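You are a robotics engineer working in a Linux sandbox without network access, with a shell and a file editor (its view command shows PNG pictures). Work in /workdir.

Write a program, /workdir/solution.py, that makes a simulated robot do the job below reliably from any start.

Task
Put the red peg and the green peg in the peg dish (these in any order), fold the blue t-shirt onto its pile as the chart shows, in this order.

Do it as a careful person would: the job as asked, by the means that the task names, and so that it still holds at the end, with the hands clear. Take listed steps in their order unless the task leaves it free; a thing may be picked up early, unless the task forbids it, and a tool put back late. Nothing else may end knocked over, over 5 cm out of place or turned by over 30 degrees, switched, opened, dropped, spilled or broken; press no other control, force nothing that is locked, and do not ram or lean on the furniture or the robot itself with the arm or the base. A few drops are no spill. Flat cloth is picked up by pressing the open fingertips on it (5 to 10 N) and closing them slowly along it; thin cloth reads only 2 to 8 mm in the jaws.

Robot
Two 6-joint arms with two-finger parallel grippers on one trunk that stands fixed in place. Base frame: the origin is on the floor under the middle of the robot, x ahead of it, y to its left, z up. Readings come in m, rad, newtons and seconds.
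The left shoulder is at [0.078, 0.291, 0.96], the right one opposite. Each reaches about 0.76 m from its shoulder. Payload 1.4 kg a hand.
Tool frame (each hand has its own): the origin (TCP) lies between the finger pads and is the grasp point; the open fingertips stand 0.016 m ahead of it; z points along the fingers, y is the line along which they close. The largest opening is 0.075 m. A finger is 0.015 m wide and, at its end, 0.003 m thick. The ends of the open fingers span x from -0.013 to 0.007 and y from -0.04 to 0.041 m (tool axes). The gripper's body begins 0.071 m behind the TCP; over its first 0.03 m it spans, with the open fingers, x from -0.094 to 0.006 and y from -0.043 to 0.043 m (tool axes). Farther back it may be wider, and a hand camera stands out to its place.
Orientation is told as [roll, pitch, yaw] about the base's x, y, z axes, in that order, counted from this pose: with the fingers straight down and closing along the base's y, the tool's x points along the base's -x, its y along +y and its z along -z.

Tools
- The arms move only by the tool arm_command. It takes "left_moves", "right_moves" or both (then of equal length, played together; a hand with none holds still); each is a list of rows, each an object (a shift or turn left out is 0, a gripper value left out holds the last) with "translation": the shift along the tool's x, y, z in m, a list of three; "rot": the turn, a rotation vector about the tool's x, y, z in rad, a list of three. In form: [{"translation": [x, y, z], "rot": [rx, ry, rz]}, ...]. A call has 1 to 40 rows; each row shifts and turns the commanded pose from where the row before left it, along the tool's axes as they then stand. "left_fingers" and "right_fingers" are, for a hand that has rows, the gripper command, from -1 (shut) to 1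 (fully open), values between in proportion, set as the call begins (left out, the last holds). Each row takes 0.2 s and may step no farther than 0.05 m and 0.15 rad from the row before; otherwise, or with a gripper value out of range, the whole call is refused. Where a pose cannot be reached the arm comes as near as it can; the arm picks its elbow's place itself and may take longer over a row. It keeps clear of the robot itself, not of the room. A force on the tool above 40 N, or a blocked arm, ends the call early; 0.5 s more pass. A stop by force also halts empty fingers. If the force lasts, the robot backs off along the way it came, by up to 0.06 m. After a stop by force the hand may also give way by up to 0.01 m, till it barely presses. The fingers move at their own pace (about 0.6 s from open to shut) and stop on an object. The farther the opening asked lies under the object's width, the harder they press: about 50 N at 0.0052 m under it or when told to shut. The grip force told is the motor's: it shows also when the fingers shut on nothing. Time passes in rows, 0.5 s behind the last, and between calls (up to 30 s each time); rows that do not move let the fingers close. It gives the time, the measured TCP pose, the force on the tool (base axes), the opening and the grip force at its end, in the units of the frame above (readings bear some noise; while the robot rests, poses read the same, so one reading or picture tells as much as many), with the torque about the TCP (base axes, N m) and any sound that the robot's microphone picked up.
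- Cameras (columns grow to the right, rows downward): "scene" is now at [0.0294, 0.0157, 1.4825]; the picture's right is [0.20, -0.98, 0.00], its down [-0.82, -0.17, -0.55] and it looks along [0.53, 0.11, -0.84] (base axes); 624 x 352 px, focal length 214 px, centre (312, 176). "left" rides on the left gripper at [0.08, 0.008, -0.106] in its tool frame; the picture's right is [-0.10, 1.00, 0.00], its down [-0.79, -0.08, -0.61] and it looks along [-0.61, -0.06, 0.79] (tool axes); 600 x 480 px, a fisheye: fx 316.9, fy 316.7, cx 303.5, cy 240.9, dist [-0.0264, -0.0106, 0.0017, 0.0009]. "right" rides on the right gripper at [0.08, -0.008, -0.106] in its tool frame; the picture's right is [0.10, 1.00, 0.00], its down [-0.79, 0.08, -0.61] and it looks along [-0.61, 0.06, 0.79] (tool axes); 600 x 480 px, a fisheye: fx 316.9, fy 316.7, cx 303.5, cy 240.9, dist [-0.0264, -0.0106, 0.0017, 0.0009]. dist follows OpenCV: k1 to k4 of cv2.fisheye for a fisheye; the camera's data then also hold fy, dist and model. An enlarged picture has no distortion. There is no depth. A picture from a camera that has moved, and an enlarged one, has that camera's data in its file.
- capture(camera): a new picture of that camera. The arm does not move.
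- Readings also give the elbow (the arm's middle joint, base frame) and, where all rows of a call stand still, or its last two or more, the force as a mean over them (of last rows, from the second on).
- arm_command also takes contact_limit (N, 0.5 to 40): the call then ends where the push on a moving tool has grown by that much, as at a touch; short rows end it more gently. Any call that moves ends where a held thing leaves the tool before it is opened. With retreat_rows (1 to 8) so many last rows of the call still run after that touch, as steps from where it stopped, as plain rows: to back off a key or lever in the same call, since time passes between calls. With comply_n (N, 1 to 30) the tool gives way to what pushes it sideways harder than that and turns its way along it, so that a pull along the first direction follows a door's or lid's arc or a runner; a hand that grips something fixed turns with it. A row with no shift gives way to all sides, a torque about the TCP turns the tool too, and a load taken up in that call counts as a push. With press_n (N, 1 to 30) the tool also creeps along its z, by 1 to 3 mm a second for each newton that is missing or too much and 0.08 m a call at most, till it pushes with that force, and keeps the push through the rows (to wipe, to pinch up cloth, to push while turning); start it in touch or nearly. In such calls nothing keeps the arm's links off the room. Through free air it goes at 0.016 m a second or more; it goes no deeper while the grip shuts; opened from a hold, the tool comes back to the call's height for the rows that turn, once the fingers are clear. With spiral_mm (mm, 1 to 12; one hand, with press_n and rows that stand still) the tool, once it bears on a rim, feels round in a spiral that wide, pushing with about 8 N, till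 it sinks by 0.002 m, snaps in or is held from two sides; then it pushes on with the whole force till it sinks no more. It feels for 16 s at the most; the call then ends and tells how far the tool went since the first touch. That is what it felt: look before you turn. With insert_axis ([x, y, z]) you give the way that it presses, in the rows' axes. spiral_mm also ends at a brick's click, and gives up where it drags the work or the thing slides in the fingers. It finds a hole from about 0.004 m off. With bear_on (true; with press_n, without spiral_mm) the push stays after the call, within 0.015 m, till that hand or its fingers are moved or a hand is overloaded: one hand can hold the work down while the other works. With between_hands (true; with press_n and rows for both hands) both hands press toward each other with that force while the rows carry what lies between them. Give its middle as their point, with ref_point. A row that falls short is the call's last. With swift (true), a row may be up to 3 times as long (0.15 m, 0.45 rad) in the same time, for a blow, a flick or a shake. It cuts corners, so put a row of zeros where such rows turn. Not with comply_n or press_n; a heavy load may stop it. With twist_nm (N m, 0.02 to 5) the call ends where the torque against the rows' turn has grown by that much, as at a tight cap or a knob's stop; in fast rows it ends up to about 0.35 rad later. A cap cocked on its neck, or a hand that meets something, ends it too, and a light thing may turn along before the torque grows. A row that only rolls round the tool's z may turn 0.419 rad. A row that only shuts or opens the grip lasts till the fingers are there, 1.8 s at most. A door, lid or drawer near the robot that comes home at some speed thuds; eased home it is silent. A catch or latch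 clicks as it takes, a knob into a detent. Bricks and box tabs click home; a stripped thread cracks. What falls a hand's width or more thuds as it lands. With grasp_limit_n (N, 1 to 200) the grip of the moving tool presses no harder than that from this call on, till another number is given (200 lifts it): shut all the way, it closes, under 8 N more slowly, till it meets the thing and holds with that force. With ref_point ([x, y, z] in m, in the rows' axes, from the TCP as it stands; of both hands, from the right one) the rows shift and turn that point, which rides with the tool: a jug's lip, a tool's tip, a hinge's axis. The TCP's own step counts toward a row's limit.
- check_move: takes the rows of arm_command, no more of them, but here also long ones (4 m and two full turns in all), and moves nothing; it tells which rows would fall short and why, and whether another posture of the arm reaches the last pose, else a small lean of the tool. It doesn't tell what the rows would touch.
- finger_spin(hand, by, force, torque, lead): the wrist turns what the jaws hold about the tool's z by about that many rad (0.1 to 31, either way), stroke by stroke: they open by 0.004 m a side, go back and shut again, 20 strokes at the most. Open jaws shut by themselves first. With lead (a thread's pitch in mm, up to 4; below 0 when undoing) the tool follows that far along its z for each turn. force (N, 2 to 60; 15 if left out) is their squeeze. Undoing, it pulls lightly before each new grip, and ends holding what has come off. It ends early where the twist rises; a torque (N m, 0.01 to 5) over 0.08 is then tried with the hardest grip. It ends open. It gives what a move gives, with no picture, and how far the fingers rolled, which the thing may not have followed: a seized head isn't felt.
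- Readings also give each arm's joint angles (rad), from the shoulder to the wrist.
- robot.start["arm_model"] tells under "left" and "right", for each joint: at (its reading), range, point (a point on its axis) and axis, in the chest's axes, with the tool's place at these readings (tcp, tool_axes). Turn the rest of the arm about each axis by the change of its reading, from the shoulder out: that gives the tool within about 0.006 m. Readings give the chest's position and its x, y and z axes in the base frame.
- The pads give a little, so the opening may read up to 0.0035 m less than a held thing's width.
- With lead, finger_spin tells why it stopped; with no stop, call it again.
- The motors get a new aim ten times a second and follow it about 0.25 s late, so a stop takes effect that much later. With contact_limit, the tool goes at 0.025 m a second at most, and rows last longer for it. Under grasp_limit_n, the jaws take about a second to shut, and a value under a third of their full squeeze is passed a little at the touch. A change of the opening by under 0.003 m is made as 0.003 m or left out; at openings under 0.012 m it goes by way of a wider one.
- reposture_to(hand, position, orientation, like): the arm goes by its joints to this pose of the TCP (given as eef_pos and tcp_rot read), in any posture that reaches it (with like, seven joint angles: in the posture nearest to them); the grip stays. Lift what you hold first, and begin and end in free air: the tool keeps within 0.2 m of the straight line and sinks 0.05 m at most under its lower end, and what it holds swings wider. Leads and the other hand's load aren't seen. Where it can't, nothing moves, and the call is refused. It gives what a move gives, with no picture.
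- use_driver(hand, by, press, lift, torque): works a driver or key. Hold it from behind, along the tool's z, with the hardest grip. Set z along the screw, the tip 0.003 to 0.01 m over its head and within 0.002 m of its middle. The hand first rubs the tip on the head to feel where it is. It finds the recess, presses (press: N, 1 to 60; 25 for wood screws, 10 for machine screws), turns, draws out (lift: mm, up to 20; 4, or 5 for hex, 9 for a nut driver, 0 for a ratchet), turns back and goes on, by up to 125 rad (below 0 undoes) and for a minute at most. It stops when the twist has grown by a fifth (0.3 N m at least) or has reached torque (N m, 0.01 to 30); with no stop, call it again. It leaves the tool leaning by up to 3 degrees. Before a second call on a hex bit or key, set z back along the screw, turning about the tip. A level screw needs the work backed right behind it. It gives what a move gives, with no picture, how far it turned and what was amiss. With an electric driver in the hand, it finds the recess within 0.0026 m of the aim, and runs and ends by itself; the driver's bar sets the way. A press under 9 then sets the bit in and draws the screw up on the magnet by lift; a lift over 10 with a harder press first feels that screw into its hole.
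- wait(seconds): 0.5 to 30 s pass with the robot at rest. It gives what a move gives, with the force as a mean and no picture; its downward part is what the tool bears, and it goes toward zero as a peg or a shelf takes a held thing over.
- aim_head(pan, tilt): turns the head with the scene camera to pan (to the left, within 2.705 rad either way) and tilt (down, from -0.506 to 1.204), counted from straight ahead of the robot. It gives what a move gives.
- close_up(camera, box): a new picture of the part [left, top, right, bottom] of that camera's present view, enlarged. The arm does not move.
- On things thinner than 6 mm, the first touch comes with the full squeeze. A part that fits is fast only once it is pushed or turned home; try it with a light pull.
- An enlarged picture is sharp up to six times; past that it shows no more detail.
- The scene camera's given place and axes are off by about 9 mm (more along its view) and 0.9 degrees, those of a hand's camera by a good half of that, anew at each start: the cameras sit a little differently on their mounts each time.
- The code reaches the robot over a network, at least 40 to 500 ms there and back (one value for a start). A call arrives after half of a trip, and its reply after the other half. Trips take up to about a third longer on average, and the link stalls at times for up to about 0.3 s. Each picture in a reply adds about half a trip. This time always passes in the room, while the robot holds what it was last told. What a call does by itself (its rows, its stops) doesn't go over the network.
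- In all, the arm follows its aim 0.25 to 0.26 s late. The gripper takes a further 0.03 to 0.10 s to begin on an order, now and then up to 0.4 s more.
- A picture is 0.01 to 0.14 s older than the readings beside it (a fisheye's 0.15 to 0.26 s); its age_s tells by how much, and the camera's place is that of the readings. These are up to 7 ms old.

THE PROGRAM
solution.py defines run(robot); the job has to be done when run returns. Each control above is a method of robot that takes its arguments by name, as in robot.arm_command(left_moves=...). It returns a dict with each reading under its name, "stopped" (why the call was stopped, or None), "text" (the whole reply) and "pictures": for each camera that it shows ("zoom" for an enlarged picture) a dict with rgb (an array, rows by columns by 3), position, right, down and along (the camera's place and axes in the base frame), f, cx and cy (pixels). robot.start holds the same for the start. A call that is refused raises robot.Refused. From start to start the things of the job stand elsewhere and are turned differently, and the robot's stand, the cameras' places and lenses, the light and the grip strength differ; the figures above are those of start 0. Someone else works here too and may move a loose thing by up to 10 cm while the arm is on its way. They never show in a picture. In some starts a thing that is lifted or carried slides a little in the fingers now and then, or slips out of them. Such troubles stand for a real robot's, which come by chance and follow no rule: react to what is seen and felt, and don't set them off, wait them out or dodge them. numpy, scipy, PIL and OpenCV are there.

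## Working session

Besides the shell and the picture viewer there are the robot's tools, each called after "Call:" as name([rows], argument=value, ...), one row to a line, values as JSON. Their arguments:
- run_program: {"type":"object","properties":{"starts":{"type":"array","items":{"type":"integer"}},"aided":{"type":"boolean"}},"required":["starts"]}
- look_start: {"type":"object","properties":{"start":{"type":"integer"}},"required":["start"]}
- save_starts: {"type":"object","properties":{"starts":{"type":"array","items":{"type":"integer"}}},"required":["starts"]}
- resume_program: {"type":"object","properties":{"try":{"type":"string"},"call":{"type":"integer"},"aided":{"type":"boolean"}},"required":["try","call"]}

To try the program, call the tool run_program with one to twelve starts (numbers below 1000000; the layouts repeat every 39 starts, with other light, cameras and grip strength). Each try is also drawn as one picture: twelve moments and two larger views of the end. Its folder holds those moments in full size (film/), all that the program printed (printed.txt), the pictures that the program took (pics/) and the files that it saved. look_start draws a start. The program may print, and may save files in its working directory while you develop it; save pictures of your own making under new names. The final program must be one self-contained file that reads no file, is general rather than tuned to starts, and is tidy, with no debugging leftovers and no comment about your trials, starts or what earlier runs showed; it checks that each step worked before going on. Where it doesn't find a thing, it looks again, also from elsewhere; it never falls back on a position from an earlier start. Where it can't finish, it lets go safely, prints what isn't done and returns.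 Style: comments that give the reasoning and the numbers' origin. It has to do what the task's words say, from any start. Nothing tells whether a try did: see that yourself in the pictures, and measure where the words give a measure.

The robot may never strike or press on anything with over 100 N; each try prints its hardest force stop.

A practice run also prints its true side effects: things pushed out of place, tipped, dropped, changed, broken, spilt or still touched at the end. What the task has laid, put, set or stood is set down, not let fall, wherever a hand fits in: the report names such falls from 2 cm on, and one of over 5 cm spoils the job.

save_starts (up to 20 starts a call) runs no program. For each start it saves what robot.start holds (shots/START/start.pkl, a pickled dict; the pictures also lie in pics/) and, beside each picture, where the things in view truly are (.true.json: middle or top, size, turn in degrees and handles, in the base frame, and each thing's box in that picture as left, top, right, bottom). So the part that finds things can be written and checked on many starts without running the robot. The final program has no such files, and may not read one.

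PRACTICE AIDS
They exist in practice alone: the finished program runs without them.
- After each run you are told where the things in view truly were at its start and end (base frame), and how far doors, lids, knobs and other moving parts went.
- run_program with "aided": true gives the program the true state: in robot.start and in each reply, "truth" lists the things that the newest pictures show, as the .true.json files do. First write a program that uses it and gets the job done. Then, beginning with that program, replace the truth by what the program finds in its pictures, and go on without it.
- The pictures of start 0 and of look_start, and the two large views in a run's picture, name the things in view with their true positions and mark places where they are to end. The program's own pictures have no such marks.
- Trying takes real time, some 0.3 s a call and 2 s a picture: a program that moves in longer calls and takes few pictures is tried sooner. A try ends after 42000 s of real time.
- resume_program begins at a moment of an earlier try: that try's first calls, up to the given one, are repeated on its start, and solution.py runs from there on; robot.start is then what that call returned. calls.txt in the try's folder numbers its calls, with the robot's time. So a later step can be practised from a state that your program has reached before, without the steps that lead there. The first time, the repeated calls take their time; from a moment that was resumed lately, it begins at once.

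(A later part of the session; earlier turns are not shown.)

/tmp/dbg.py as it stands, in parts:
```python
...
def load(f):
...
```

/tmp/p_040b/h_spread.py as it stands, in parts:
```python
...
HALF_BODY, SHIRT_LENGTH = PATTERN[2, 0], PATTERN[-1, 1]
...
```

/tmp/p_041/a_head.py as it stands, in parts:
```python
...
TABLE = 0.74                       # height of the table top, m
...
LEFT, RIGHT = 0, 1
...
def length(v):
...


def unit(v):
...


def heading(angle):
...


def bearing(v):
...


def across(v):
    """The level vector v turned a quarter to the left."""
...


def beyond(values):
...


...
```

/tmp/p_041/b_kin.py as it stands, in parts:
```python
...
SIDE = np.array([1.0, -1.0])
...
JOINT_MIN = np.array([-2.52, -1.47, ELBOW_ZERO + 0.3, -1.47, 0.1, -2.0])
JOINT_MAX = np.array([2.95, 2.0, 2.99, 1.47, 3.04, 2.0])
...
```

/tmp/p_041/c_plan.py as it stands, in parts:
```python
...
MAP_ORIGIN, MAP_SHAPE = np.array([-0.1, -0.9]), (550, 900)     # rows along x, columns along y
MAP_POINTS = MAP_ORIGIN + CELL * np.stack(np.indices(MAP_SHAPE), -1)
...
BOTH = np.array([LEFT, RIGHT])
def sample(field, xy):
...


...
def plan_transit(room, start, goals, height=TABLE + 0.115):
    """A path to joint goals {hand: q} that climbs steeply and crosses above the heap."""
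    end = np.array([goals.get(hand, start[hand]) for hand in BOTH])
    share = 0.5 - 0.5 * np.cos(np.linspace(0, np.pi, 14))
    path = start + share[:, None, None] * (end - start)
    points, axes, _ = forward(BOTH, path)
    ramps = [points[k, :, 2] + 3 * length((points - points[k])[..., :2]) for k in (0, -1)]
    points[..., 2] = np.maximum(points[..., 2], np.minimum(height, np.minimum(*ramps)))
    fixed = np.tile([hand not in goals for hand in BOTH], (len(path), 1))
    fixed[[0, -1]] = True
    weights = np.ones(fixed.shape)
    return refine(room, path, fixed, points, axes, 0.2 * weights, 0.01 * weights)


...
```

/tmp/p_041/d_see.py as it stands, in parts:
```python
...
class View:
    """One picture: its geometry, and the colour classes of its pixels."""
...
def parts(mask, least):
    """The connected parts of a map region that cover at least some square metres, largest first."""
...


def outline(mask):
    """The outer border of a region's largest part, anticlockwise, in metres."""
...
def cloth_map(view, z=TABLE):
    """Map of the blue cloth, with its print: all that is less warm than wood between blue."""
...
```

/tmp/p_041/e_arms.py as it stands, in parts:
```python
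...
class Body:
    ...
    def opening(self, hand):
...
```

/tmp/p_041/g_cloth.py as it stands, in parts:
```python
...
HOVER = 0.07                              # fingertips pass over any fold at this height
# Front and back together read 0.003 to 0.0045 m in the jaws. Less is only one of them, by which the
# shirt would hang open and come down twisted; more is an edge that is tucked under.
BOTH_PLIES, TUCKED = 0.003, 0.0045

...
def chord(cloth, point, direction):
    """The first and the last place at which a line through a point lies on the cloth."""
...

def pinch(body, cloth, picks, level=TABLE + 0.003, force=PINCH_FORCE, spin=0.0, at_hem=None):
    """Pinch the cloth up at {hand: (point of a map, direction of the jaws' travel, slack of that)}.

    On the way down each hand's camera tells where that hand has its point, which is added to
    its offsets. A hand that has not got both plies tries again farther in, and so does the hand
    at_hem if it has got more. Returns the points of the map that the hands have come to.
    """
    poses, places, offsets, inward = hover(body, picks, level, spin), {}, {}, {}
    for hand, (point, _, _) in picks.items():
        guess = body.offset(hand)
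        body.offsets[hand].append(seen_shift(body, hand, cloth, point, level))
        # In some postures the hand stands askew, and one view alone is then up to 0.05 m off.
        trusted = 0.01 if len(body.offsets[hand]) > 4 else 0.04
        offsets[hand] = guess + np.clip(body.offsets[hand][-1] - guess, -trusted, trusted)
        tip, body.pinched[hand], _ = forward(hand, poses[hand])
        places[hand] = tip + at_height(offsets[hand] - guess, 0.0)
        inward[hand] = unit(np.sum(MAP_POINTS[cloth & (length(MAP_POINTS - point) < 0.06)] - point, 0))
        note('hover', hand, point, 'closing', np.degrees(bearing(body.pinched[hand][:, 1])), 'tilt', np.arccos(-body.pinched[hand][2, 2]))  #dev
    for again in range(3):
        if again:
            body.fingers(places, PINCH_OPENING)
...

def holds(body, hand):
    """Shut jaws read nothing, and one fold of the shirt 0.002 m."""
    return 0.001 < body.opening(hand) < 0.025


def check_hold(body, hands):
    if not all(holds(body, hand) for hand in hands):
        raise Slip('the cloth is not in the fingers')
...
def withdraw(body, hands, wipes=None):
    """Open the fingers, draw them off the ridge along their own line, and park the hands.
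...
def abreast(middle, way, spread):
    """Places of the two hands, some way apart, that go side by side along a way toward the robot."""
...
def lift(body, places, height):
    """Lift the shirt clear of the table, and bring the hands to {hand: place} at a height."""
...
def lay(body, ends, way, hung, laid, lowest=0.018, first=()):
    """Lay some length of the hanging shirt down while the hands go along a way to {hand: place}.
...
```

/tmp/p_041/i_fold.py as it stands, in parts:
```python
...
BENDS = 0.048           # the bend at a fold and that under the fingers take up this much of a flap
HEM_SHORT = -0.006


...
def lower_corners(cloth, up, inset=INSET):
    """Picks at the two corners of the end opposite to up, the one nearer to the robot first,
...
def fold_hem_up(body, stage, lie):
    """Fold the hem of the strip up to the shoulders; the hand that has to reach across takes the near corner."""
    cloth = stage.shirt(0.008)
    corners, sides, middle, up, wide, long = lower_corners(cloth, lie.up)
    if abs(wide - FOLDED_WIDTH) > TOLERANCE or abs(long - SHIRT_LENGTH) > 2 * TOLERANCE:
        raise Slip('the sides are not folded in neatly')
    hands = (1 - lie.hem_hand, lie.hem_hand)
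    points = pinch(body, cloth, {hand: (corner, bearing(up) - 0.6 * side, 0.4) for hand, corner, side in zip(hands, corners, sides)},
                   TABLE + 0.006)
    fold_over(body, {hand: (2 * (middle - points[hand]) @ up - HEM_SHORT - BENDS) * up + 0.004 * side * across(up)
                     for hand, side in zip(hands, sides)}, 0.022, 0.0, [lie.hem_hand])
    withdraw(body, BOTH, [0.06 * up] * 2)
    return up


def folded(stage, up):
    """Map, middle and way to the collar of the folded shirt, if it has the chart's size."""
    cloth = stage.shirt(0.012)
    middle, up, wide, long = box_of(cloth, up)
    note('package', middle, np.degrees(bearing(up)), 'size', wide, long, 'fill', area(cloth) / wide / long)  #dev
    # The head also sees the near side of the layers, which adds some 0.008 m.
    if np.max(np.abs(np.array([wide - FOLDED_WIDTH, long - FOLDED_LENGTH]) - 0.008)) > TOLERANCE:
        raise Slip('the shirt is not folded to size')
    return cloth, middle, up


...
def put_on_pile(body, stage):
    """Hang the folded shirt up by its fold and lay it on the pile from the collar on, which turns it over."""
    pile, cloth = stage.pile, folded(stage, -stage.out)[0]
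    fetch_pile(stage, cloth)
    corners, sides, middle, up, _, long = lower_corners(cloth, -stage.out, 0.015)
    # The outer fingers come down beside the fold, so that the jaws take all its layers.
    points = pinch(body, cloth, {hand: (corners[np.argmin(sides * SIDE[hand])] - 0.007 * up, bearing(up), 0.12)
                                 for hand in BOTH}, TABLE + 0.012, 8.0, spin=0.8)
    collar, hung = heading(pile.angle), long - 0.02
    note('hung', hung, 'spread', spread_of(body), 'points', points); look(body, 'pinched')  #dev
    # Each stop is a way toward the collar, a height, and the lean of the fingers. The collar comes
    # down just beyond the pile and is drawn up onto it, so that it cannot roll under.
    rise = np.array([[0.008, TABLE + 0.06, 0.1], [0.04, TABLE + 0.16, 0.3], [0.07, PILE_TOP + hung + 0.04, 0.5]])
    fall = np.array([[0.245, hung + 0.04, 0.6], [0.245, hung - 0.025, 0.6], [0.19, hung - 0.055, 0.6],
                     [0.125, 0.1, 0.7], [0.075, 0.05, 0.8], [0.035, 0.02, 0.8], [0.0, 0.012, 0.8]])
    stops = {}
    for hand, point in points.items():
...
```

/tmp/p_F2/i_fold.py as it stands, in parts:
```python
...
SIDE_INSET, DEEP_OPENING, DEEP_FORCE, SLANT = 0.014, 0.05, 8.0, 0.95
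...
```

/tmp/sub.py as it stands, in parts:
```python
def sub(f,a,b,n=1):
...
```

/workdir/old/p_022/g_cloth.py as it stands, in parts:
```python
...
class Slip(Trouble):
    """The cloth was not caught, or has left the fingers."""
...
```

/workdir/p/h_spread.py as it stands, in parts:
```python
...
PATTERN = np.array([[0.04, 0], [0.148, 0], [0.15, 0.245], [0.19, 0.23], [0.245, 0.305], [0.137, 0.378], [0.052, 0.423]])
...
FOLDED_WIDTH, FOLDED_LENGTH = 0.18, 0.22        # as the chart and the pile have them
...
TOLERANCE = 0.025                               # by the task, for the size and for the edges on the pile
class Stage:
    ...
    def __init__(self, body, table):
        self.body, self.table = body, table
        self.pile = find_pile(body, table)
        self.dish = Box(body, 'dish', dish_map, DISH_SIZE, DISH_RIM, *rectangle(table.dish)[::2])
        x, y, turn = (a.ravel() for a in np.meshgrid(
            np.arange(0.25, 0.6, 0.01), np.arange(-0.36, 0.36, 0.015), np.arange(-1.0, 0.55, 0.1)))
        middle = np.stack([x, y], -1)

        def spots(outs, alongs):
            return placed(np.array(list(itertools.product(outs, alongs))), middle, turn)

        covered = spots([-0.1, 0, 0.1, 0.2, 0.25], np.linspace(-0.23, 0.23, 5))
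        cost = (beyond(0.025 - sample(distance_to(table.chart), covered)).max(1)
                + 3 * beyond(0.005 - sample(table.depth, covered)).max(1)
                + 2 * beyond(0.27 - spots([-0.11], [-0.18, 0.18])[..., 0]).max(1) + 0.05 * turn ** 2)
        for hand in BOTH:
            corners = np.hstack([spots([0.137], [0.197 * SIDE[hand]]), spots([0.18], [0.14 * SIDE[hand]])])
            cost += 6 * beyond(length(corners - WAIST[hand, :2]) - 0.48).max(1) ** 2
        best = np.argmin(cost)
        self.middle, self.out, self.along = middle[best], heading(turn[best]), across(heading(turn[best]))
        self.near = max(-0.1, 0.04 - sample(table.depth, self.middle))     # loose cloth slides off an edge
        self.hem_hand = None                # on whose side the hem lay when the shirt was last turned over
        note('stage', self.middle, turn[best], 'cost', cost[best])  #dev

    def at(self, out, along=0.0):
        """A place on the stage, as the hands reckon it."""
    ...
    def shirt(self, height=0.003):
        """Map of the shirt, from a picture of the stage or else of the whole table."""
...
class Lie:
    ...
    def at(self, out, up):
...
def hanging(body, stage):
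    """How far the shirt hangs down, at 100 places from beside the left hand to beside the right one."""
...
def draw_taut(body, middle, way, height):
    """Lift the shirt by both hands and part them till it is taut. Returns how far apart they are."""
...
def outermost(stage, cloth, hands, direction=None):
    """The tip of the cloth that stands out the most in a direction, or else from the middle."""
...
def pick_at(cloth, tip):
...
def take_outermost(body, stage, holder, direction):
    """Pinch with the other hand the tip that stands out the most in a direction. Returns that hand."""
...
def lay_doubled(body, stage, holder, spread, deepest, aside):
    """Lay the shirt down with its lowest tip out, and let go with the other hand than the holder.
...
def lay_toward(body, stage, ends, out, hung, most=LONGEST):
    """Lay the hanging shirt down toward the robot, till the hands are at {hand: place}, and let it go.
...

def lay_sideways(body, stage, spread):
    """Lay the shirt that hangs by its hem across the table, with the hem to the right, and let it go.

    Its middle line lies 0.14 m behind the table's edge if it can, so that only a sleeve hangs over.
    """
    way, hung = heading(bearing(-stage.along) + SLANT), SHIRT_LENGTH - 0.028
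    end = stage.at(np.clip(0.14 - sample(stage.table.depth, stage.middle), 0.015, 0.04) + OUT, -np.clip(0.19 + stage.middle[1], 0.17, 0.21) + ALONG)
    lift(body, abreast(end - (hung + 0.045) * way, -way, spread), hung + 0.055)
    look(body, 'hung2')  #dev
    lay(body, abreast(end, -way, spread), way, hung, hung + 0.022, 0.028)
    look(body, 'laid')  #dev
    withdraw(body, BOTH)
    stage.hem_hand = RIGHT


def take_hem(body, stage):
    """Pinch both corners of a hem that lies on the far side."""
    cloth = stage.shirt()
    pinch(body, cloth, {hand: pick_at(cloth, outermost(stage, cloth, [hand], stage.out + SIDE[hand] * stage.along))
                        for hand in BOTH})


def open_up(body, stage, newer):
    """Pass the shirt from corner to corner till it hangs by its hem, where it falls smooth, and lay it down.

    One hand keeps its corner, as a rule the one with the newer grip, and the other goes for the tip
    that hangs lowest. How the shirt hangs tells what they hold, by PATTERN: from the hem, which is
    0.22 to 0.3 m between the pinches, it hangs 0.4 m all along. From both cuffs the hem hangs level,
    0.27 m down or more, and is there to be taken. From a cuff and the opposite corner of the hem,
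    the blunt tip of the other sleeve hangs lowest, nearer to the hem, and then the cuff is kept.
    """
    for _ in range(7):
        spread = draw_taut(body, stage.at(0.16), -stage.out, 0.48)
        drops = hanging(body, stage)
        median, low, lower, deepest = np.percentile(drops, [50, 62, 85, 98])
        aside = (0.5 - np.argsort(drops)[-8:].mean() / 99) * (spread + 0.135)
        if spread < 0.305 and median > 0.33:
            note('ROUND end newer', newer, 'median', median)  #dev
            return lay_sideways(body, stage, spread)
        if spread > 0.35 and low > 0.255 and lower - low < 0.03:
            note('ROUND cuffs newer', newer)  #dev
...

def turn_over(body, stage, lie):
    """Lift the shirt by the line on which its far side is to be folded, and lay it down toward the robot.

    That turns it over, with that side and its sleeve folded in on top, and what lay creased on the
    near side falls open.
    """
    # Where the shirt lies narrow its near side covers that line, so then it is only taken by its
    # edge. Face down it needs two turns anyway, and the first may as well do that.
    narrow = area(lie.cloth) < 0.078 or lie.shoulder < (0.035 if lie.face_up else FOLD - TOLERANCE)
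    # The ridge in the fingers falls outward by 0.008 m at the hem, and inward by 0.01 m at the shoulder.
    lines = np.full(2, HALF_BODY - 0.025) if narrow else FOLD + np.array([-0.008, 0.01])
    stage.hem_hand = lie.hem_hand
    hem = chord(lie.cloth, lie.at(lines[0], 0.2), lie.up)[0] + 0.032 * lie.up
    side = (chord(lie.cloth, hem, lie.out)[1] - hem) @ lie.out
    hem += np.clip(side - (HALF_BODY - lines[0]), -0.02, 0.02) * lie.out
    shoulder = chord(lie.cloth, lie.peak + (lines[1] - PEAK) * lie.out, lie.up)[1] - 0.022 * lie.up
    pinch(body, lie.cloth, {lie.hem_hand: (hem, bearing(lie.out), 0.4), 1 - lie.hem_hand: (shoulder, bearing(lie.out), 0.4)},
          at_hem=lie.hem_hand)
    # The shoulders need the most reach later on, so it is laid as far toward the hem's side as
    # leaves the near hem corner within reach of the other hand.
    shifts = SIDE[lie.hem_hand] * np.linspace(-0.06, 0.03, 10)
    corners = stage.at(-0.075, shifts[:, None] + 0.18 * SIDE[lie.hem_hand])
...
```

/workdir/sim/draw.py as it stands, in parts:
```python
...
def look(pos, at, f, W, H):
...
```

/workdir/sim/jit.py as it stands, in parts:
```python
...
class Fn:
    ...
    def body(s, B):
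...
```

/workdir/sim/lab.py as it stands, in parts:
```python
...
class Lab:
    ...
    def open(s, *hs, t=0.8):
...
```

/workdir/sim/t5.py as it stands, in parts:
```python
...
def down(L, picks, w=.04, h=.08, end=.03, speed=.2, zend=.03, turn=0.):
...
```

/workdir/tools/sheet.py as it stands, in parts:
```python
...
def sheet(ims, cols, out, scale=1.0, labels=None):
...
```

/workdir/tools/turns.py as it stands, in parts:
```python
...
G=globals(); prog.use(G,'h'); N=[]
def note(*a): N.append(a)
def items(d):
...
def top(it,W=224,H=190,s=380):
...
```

View /workdir/view/a.png

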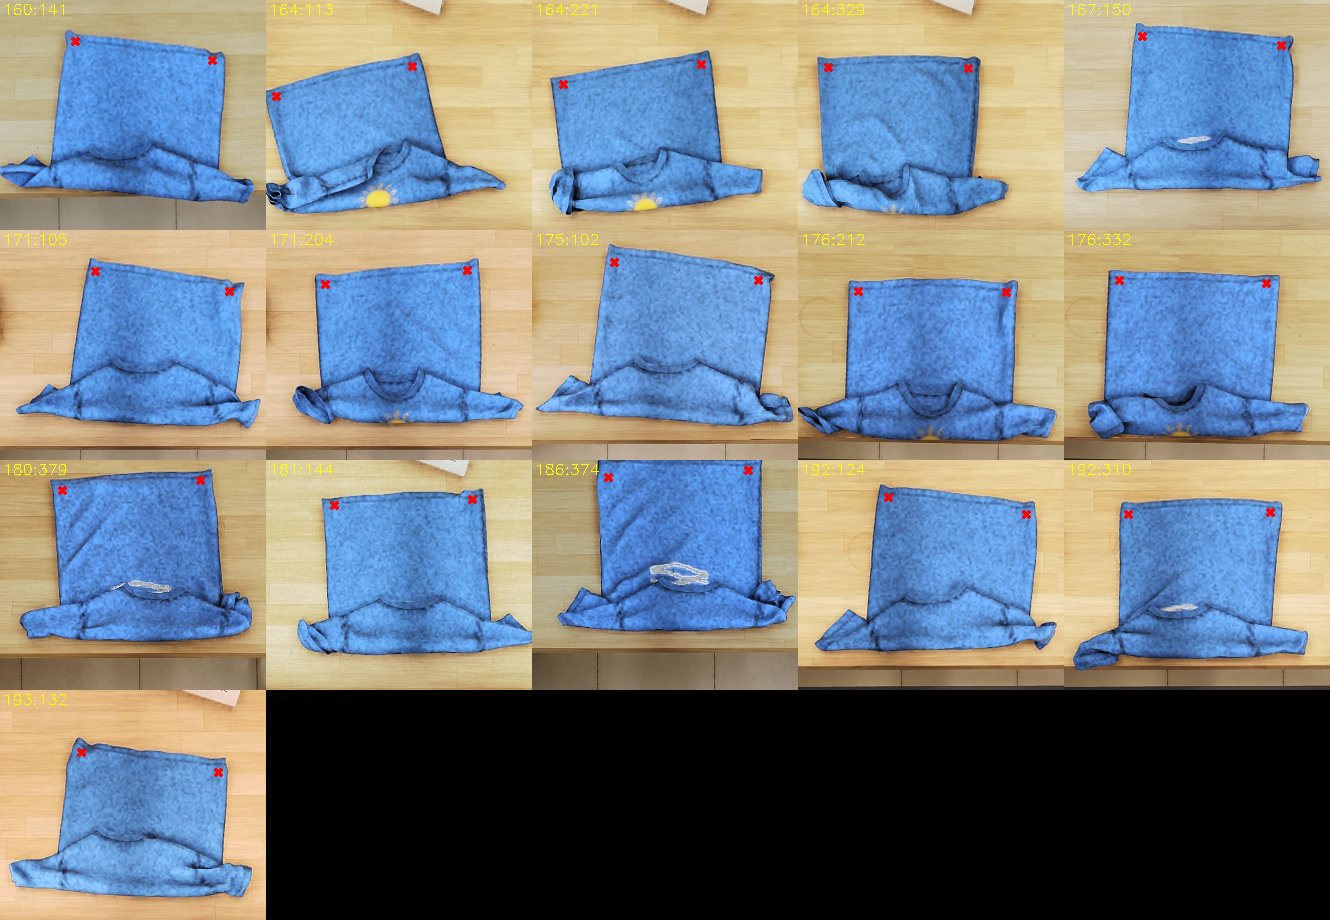

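```bash
cd /workdir; cat /tmp/sub.py; PYTHONPATH=/tmp:$PYTHONPATH python - <<'E'
import sys; sys.path.insert(0,'/tmp')
from sub import sub
import re
f='p/h_spread.py'; s=open(f).read()
a=s.index('def lay_sideways'); b=s.index('def turn_over')
s=s[:a]+'''def lay_sideways(body, stage, spread):
    """Lay the shirt that hangs by its hem across the table, with the hem to the right, and let it go.

    The right hand takes the near corner, since the other way round the hem would end curled back.
    The middle line lies 0.14 m behind the table's edge if it can, so that only a sleeve hangs over.
    """
    way, hung = heading(bearing(-stage.along) + SLANT), SHIRT_LENGTH - 0.02
    end = stage.at(np.clip(0.14 - sample(stage.table.depth, stage.middle), 0.015, 0.04) + OUT,
                   -np.clip(0.19 + stage.middle[1], 0.17, 0.21) + ALONG)
    lift(body, abreast(end - (hung + 0.025) * way, FLIP * way, spread), hung + 0.05)
    look(body, 'hung2')  #dev
    lay(body, abreast(end, FLIP * way, spread), way, hung, hung + 0.014, 0.026)
    look(body, 'laid')  #dev
    withdraw(body, BOTH)
    stage.hem_hand = RIGHT


def take_far_end(body, stage):
    """Pinch both corners of the end that lies on the far side. Returns whether that is the hem.

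    The hem is straight and 0.3 m long, while the collar stands 0.045 m beyond the shoulders.
    """
    cloth, slants = stage.shirt(), stage.out + np.outer(SIDE, stage.along)
    border = outline(cloth)
    corners = border[np.argmax(border @ (slants + 0.4 * stage.out).T, 0)]
    hem = corners[LEFT] - corners[RIGHT]
    up = across(unit(hem))
    is_hem = abs(length(hem) - 2 * HALF_BODY) < 0.04 and np.max((corners[LEFT] - border) @ up) < 0.022
    note('far end', 'HEM' if is_hem else 'COLLAR', length(hem), np.max((corners[LEFT] - border) @ up))  #dev
    if is_hem:
        # Jaws that close along the hem take both plies, and leave hardly any of it to flap over.
        sides = [corner - 0.02 * SIDE[hand] * unit(hem) for hand, corner in enumerate(corners)]
        picks = {hand: (chord(cloth, side, up)[0] + 0.014 * up, bearing(hem) + 0.15 * SIDE[hand], 0.3)
                 for hand, side in enumerate(sides)}
    else:
        picks = {hand: pick_at(cloth, outermost(stage, cloth, [hand], slants[hand])) for hand in BOTH}
    pinch(body, cloth, picks)
    return is_hem


def open_up(body, stage, newer):
    """Pass the shirt from corner to corner till it hangs by its hem, where it falls smooth, and lay it down.

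    One hand keeps its corner, as a rule the one with the newer grip, and the other goes for the tip
    that hangs lowest. How the shirt hangs tells what they hold, by PATTERN. From both sides of one
    end the other end hangs level, 0.27 m down or more, and can be laid out flat and taken. From a
    cuff and the opposite corner of the hem, the blunt tip of the other sleeve hangs lowest, nearer
    to the hem, and then the cuff is kept.
    """
    by_hem = False
    for _ in range(9):
        spread = draw_taut(body, stage.at(0.16), -stage.out, 0.48)
        drops = hanging(body, stage)
        low, lower, deepest = np.percentile(drops, [62, 85, 98])
        if by_hem and low > 0.34:
            note('ROUND end newer', newer, 'low', low)  #dev
            return lay_sideways(body, stage, spread)
        if low > 0.255 and lower - low < 0.03:
            note('ROUND cuffs newer', newer)  #dev
            end = stage.at(max(stage.near, -0.085))
            short = beyond(end[0] - 0.295)          # so much less is laid flat, to keep the far end within reach
            lay_toward(body, stage, abreast(end, -stage.out, spread), stage.out,
                       max(low - 0.055, 0.26) + 0.35 * short, 0.29 - short)
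            by_hem = take_far_end(body, stage)
            continue
        aside = (0.5 - np.argsort(drops)[-8:].mean() / 99) * (spread + 0.135)
        holder = 1 - newer if spread > 0.395 and aside * SIDE[newer] > 0.02 and lower > 0.88 * deepest else newer
        note('ROUND', 'diagonal' if holder == newer else 'swap', 'newer', newer, 'aside', aside, 'deepest', deepest)  #dev
        lay_doubled(body, stage, holder, spread, deepest, aside)
        newer, by_hem = take_outermost(body, stage, holder, stage.out), False
    raise Slip('the shirt does not hang open')


'''+s[b:]
open(f,'w').write(s)
sub(f,"self.near = max(-0.1, 0.04 - sample","self.near = max(-0.1, 0.05 - sample",1)
sub(f,"""          at_hem=lie.hem_hand)
""","""          at_hem=lie.hem_hand)
    check_hold(body, BOTH, ONE_PLY)
""",1)
g='p/g_cloth.py'
sub(g,'''# Front and back together read 0.003 to 0.0045 m in the jaws. Less is only one of them, by which the
# shirt would hang open and come down twisted; more is an edge that is tucked under.
BOTH_PLIES, TUCKED = 0.003, 0.0045''','''# Front and back together read 0.003 to 0.0045 m in the jaws. Well under that is only one of them, by
# which the shirt would hang open and come down twisted; more is an edge that is tucked under.
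ONE_PLY, BOTH_PLIES, TUCKED = 0.0027, 0.003, 0.0045''',1)
sub(g,'''def holds(body, hand):
    """Shut jaws read nothing, and one fold of the shirt 0.002 m."""
    return 0.001 < body.opening(hand) < 0.025


def check_hold(body, hands):
    if not all(holds(body, hand) for hand in hands):''','''def holds(body, hand, least=0.001):
    """Shut jaws read nothing, and one fold of the shirt 0.002 m."""
    return least < body.opening(hand) < 0.025


def check_hold(body, hands, least=0.001):
    if not all(holds(body, hand, least) for hand in hands):''',1)
sub(g,"spin=0.0, at_hem=None):","spin=0.0, at_hem=None, trust=0.01):",1)
sub(g,'''        # In some postures the hand stands askew, and one view alone is then up to 0.05 m off.
        trusted = 0.01 if len''','''        # One view of loose cloth may be up to 0.05 m off, so it only moves the pick by what is trusted.
        trusted = trust if len''',1)
sub('p/c_plan.py',"    end = np.array([goals.get(hand, start[hand]) for hand in BOTH])","    end = np.array([np.clip(goals[hand], JOINT_MIN, JOINT_MAX) if hand in goals else start[hand] for hand in BOTH])",1)
h='p/i_fold.py'
sub(h,"HEM_SHORT = -0.006\n","",1)
sub(h," - HEM_SHORT - BENDS"," - BENDS",1)
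sub(h,"    if np.max(np.abs(np.array([wide - FOLDED_WIDTH, long - FOLDED_LENGTH]) - 0.008)) > TOLERANCE:","    sizes = np.array([wide, long]) - 0.008 * np.abs(np.array([across(up), up]) @ unit(middle))\n    if np.max(np.abs(sizes - [FOLDED_WIDTH, FOLDED_LENGTH])) > TOLERANCE:",1)
sub(h,"lower_corners(cloth, -stage.out, 0.015)","lower_corners(cloth, -stage.out, 0.021)",1)
sub(h,"""- 0.007 * up, bearing(up), 0.12)
                                 for hand in BOTH}, TABLE + 0.012, 8.0, spin=0.8)
""","""- 0.014 * up, bearing(up), 0.12)
                                 for hand in BOTH}, TABLE + 0.012, 8.0, spin=0.8, trust=0.025)
    check_hold(body, BOTH, ONE_PLY)
""",1)
E
cat > /tmp/fe.py <<'E'
import sys,re,types; sys.path.insert(0,'/workdir/tools')
from turns import *
import turns
tiles=[]
for d in sys.argv[1:]:
    its=items(d)
    for k,it in enumerate(its):
        if it['tag']=='pick' and len(it['hov'])==2 and k and its[k-1]['tag']=='laid':
            v=View(load(it['f'])); c=min(parts(cloth_map(v,TABLE+0.003)&(MAP_POINTS[...,1]>-0.29),0.03),key=lambda m:abs(MAP_POINTS[m].mean(0)[1]))
            st=types.SimpleNamespace(shirt=lambda:c,out=np.array([1.,0]),along=np.array([0,1.]),table=types.SimpleNamespace(depth=np.ones(MAP_SHAPE)))
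            P={}; turns.G['pinch']=lambda b,c,p:P.update(p); take_far_end(None,st); print(d[-3:],N[-1],[round(np.degrees(p[1])) for p in P.values()])
            it['hov']=[p[0] for p in P.values()]; im=top(it,266,230,520); tiles.append(im)
prog.sheet(tiles,5,'/workdir/view/a.png',1)
E
python /tmp/fe.py keep/041*
```

```text
def sub(f,a,b,n=1):
    f='/workdir/'+f
    s=open(f).read(); assert a in s,(f,a); open(f,'w').write(s.replace(a,b) if n==0 else s.replace(a,b,n))
160 ('far end', 'HEM', np.float64(0.29472699231661836), np.float64(0.0020357823193655686)) [91, 74]
164 ('far end', 'HEM', np.float64(0.2963848849047467), np.float64(0.005587329463601398)) [112, 95]
164 ('far end', 'HEM', np.float64(0.298563226134767), np.float64(0.00017416746420186475)) [109, 91]
164 ('far end', 'HEM', np.float64(0.30200000000000005), np.float64(0.003999999999986759)) [99, 81]
167 ('far end', 'HEM', np.float64(0.29298464123567985), np.float64(0.0010649022374792615)) [94, 77]
171 ('far end', 'HEM', np.float64(0.2916504757410829), np.float64(0.0018241012590374482)) [90, 72]
171 ('far end', 'HEM', np.float64(0.30348640826238005), np.float64(0.0003954048574585874)) [104, 87]
175 ('far end', 'HEM', np.float64(0.3114482300479487), np.float64(0.008643491085426698)) [88, 71]
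176 ('far end', 'HEM', np.float64(0.31200000000000006), np.float64(0.003999999999987183)) [99, 81]
176 ('far end', 'HEM', np.float64(0.3181571938523472), np.float64(0.0009680749200408493)) [97, 80]
180 ('far end', 'HEM', np.float64(0.3006659275674582), np.float64(0.0042572166735073275)) [102, 85]
181 ('far end', 'HEM', np.float64(0.30253594827722546), np.float64(0.003054182503793731)) [102, 85]
186 ('far end', 'HEM', np.float64(0.3060065358779123), np.float64(2.6143232454242616e-05)) [99, 82]
192 ('far end', 'HEM', np.float64(0.2875691221254466), np.float64(0.0018499899991560103)) [93, 75]
192 ('far end', 'HEM', np.float64(0.2940068026423879), np.float64(0.00507471251204247)) [99, 82]
193 ('far end', 'HEM', np.float64(0.28058510295452255), np.float64(0.0005417251251007963)) [91, 74]
```

View /workdir/view/a.png

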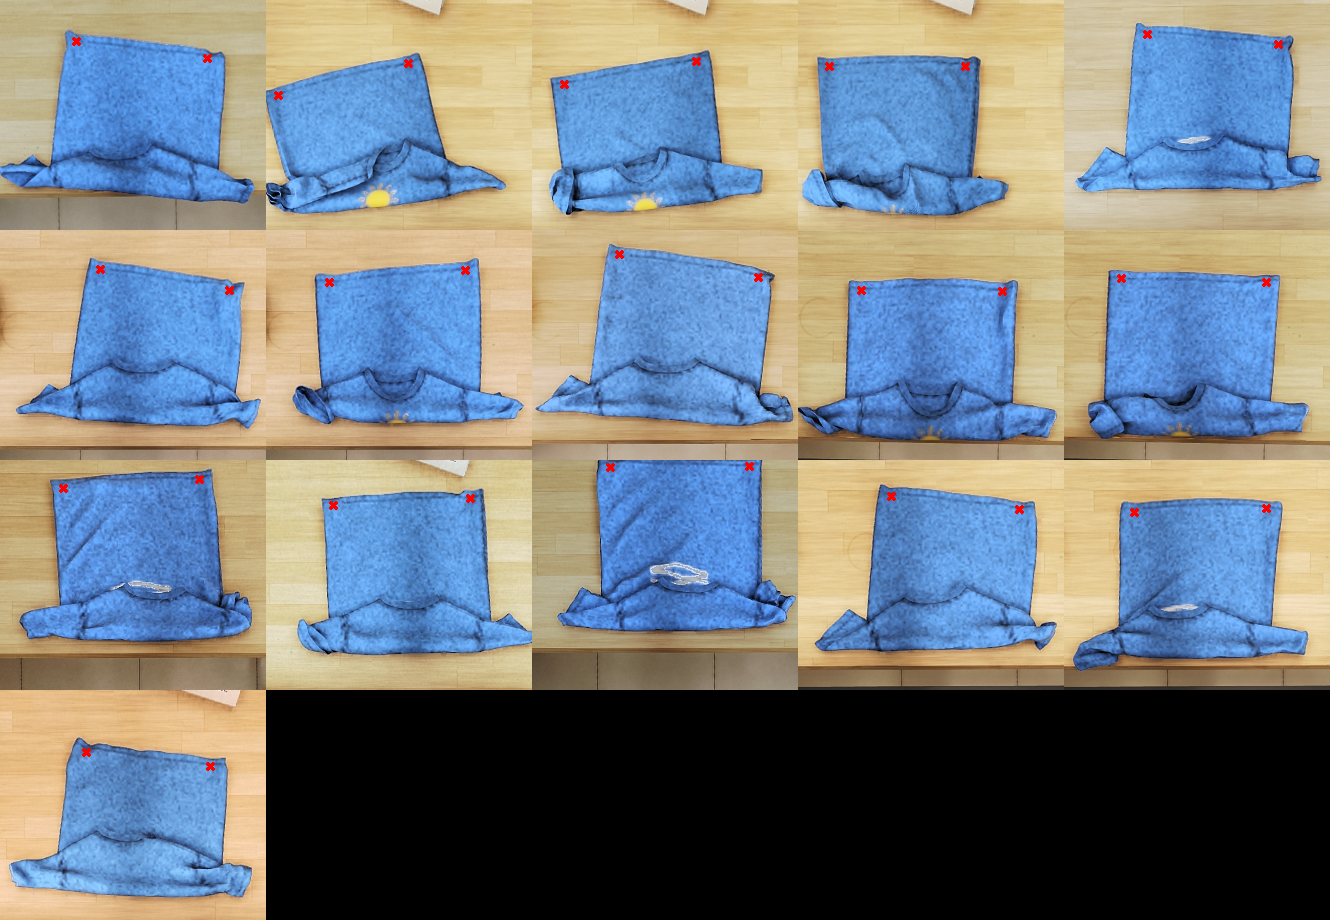

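```bash
cd /workdir; ls; wc -l p/*.py; cat e.py; cat build.sh
```

```text
build.sh
e.py
e1.py
e2.py
e3.py
e4.py
e5.py
emu.sh
keep
log.txt
old
p
pics
rep.sh
runs
shots
sim
solution.py
src
start0
tools
view
    61 p/a_head.py
   101 p/b_kin.py
   197 p/c_plan.py
   230 p/d_see.py
   201 p/e_arms.py
   170 p/f_pegs.py
   217 p/f_push.py
   178 p/g_cloth.py
   363 p/h_spread.py
   196 p/i_fold.py
    24 p/j_run.py
  1938 total
END = 1798585290; PEEK, CAP = False, (END - _T0) / 60 - 15
import types
def zoom(body, pile, tag):
    body.park(); body.scene(pile.middle + 0.17 * heading(np.arange(8) * np.pi / 4)); tell(body, tag); slabs(body)
_pegs = put_pegs
def put_pegs(body, table):
    try: _pegs(body, table)
    except Trouble as e: note('PEGS FAILED', e); body.park()
_far = fold_far_side
def fold_far_side(*a):
    globals().update(CAP=(END - _T0) / 60); return _far(*a)
_put = put_on_pile
def put_on_pile(body, stage):
    globals().update(PEEK=True); _put(body, stage); side_look(body, stage.pile); globals().update(PEEK=False)
_restore = Stage.restore
def restore(s):
    _restore(s); on_pile(s.body, s.pile); note('TRUTH', true(s.body))
Stage.restore = restore
def side_look(body, pile):
    """hand-camera views of the pile from low angles"""
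    goals = {}
    for hand in BOTH:
        tip = at_height(pile.middle + [-0.1, 0.17 * SIDE[hand]], PILE_TOP + 0.09)
        q = inverse(hand, tip, tool_axes(-0.9 * SIDE[hand], 1.0))
        if np.all(q > JOINT_MIN) and np.all(q < JOINT_MAX): goals[hand] = q
    with contextlib.suppress(Trouble):
        body.transit(goals, opening=FULL_OPENING); peek(body, goals)
    body.park()
def main(robot):
    emu = "EMU" in globals(); flat = _os.environ.get('FLAT')
    if not flat and robot.start.get('t', 9) is not None and robot.start.get('t', 9) < 1: return _run(robot)
    if emu:
        for k, p in enumerate(EMU.pegs): p[0][:2] = np.array(EMU.L['dish'][:2]) + [0, 0.04 * k - 0.02]
    body = resumed(robot); table = Table(body); stage = Stage(body, table)
    if emu and flat:
        globals().update(TOLERANCE=0.06)
        stage.clear(); EMU.cl.place(stage.at(0.01), bearing(int(flat) * stage.along), False); EMU.cl.settle(0.2)
        fold_shirt(body, stage)
    else:
        globals().update(PEEK=True, CAP=60)
        if area(stage.shirt()) > 0.06:
            turn_round(body, stage, fold_hem_up(body, stage, types.SimpleNamespace(hem_hand=1, up=np.array([0.05, 1.0]))))
        else: turn_round(body, stage, -stage.out)
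        put_on_pile(body, stage)
    note('TRUTH', true(body)); side_look(body, stage.pile); note('ALL DONE')
#!/bin/bash
# development build: parts + dev aids + experiment
cd /workdir; cat p/[a-y]_*.py tools/dev.py ${1:-e.py} > solution.py
```

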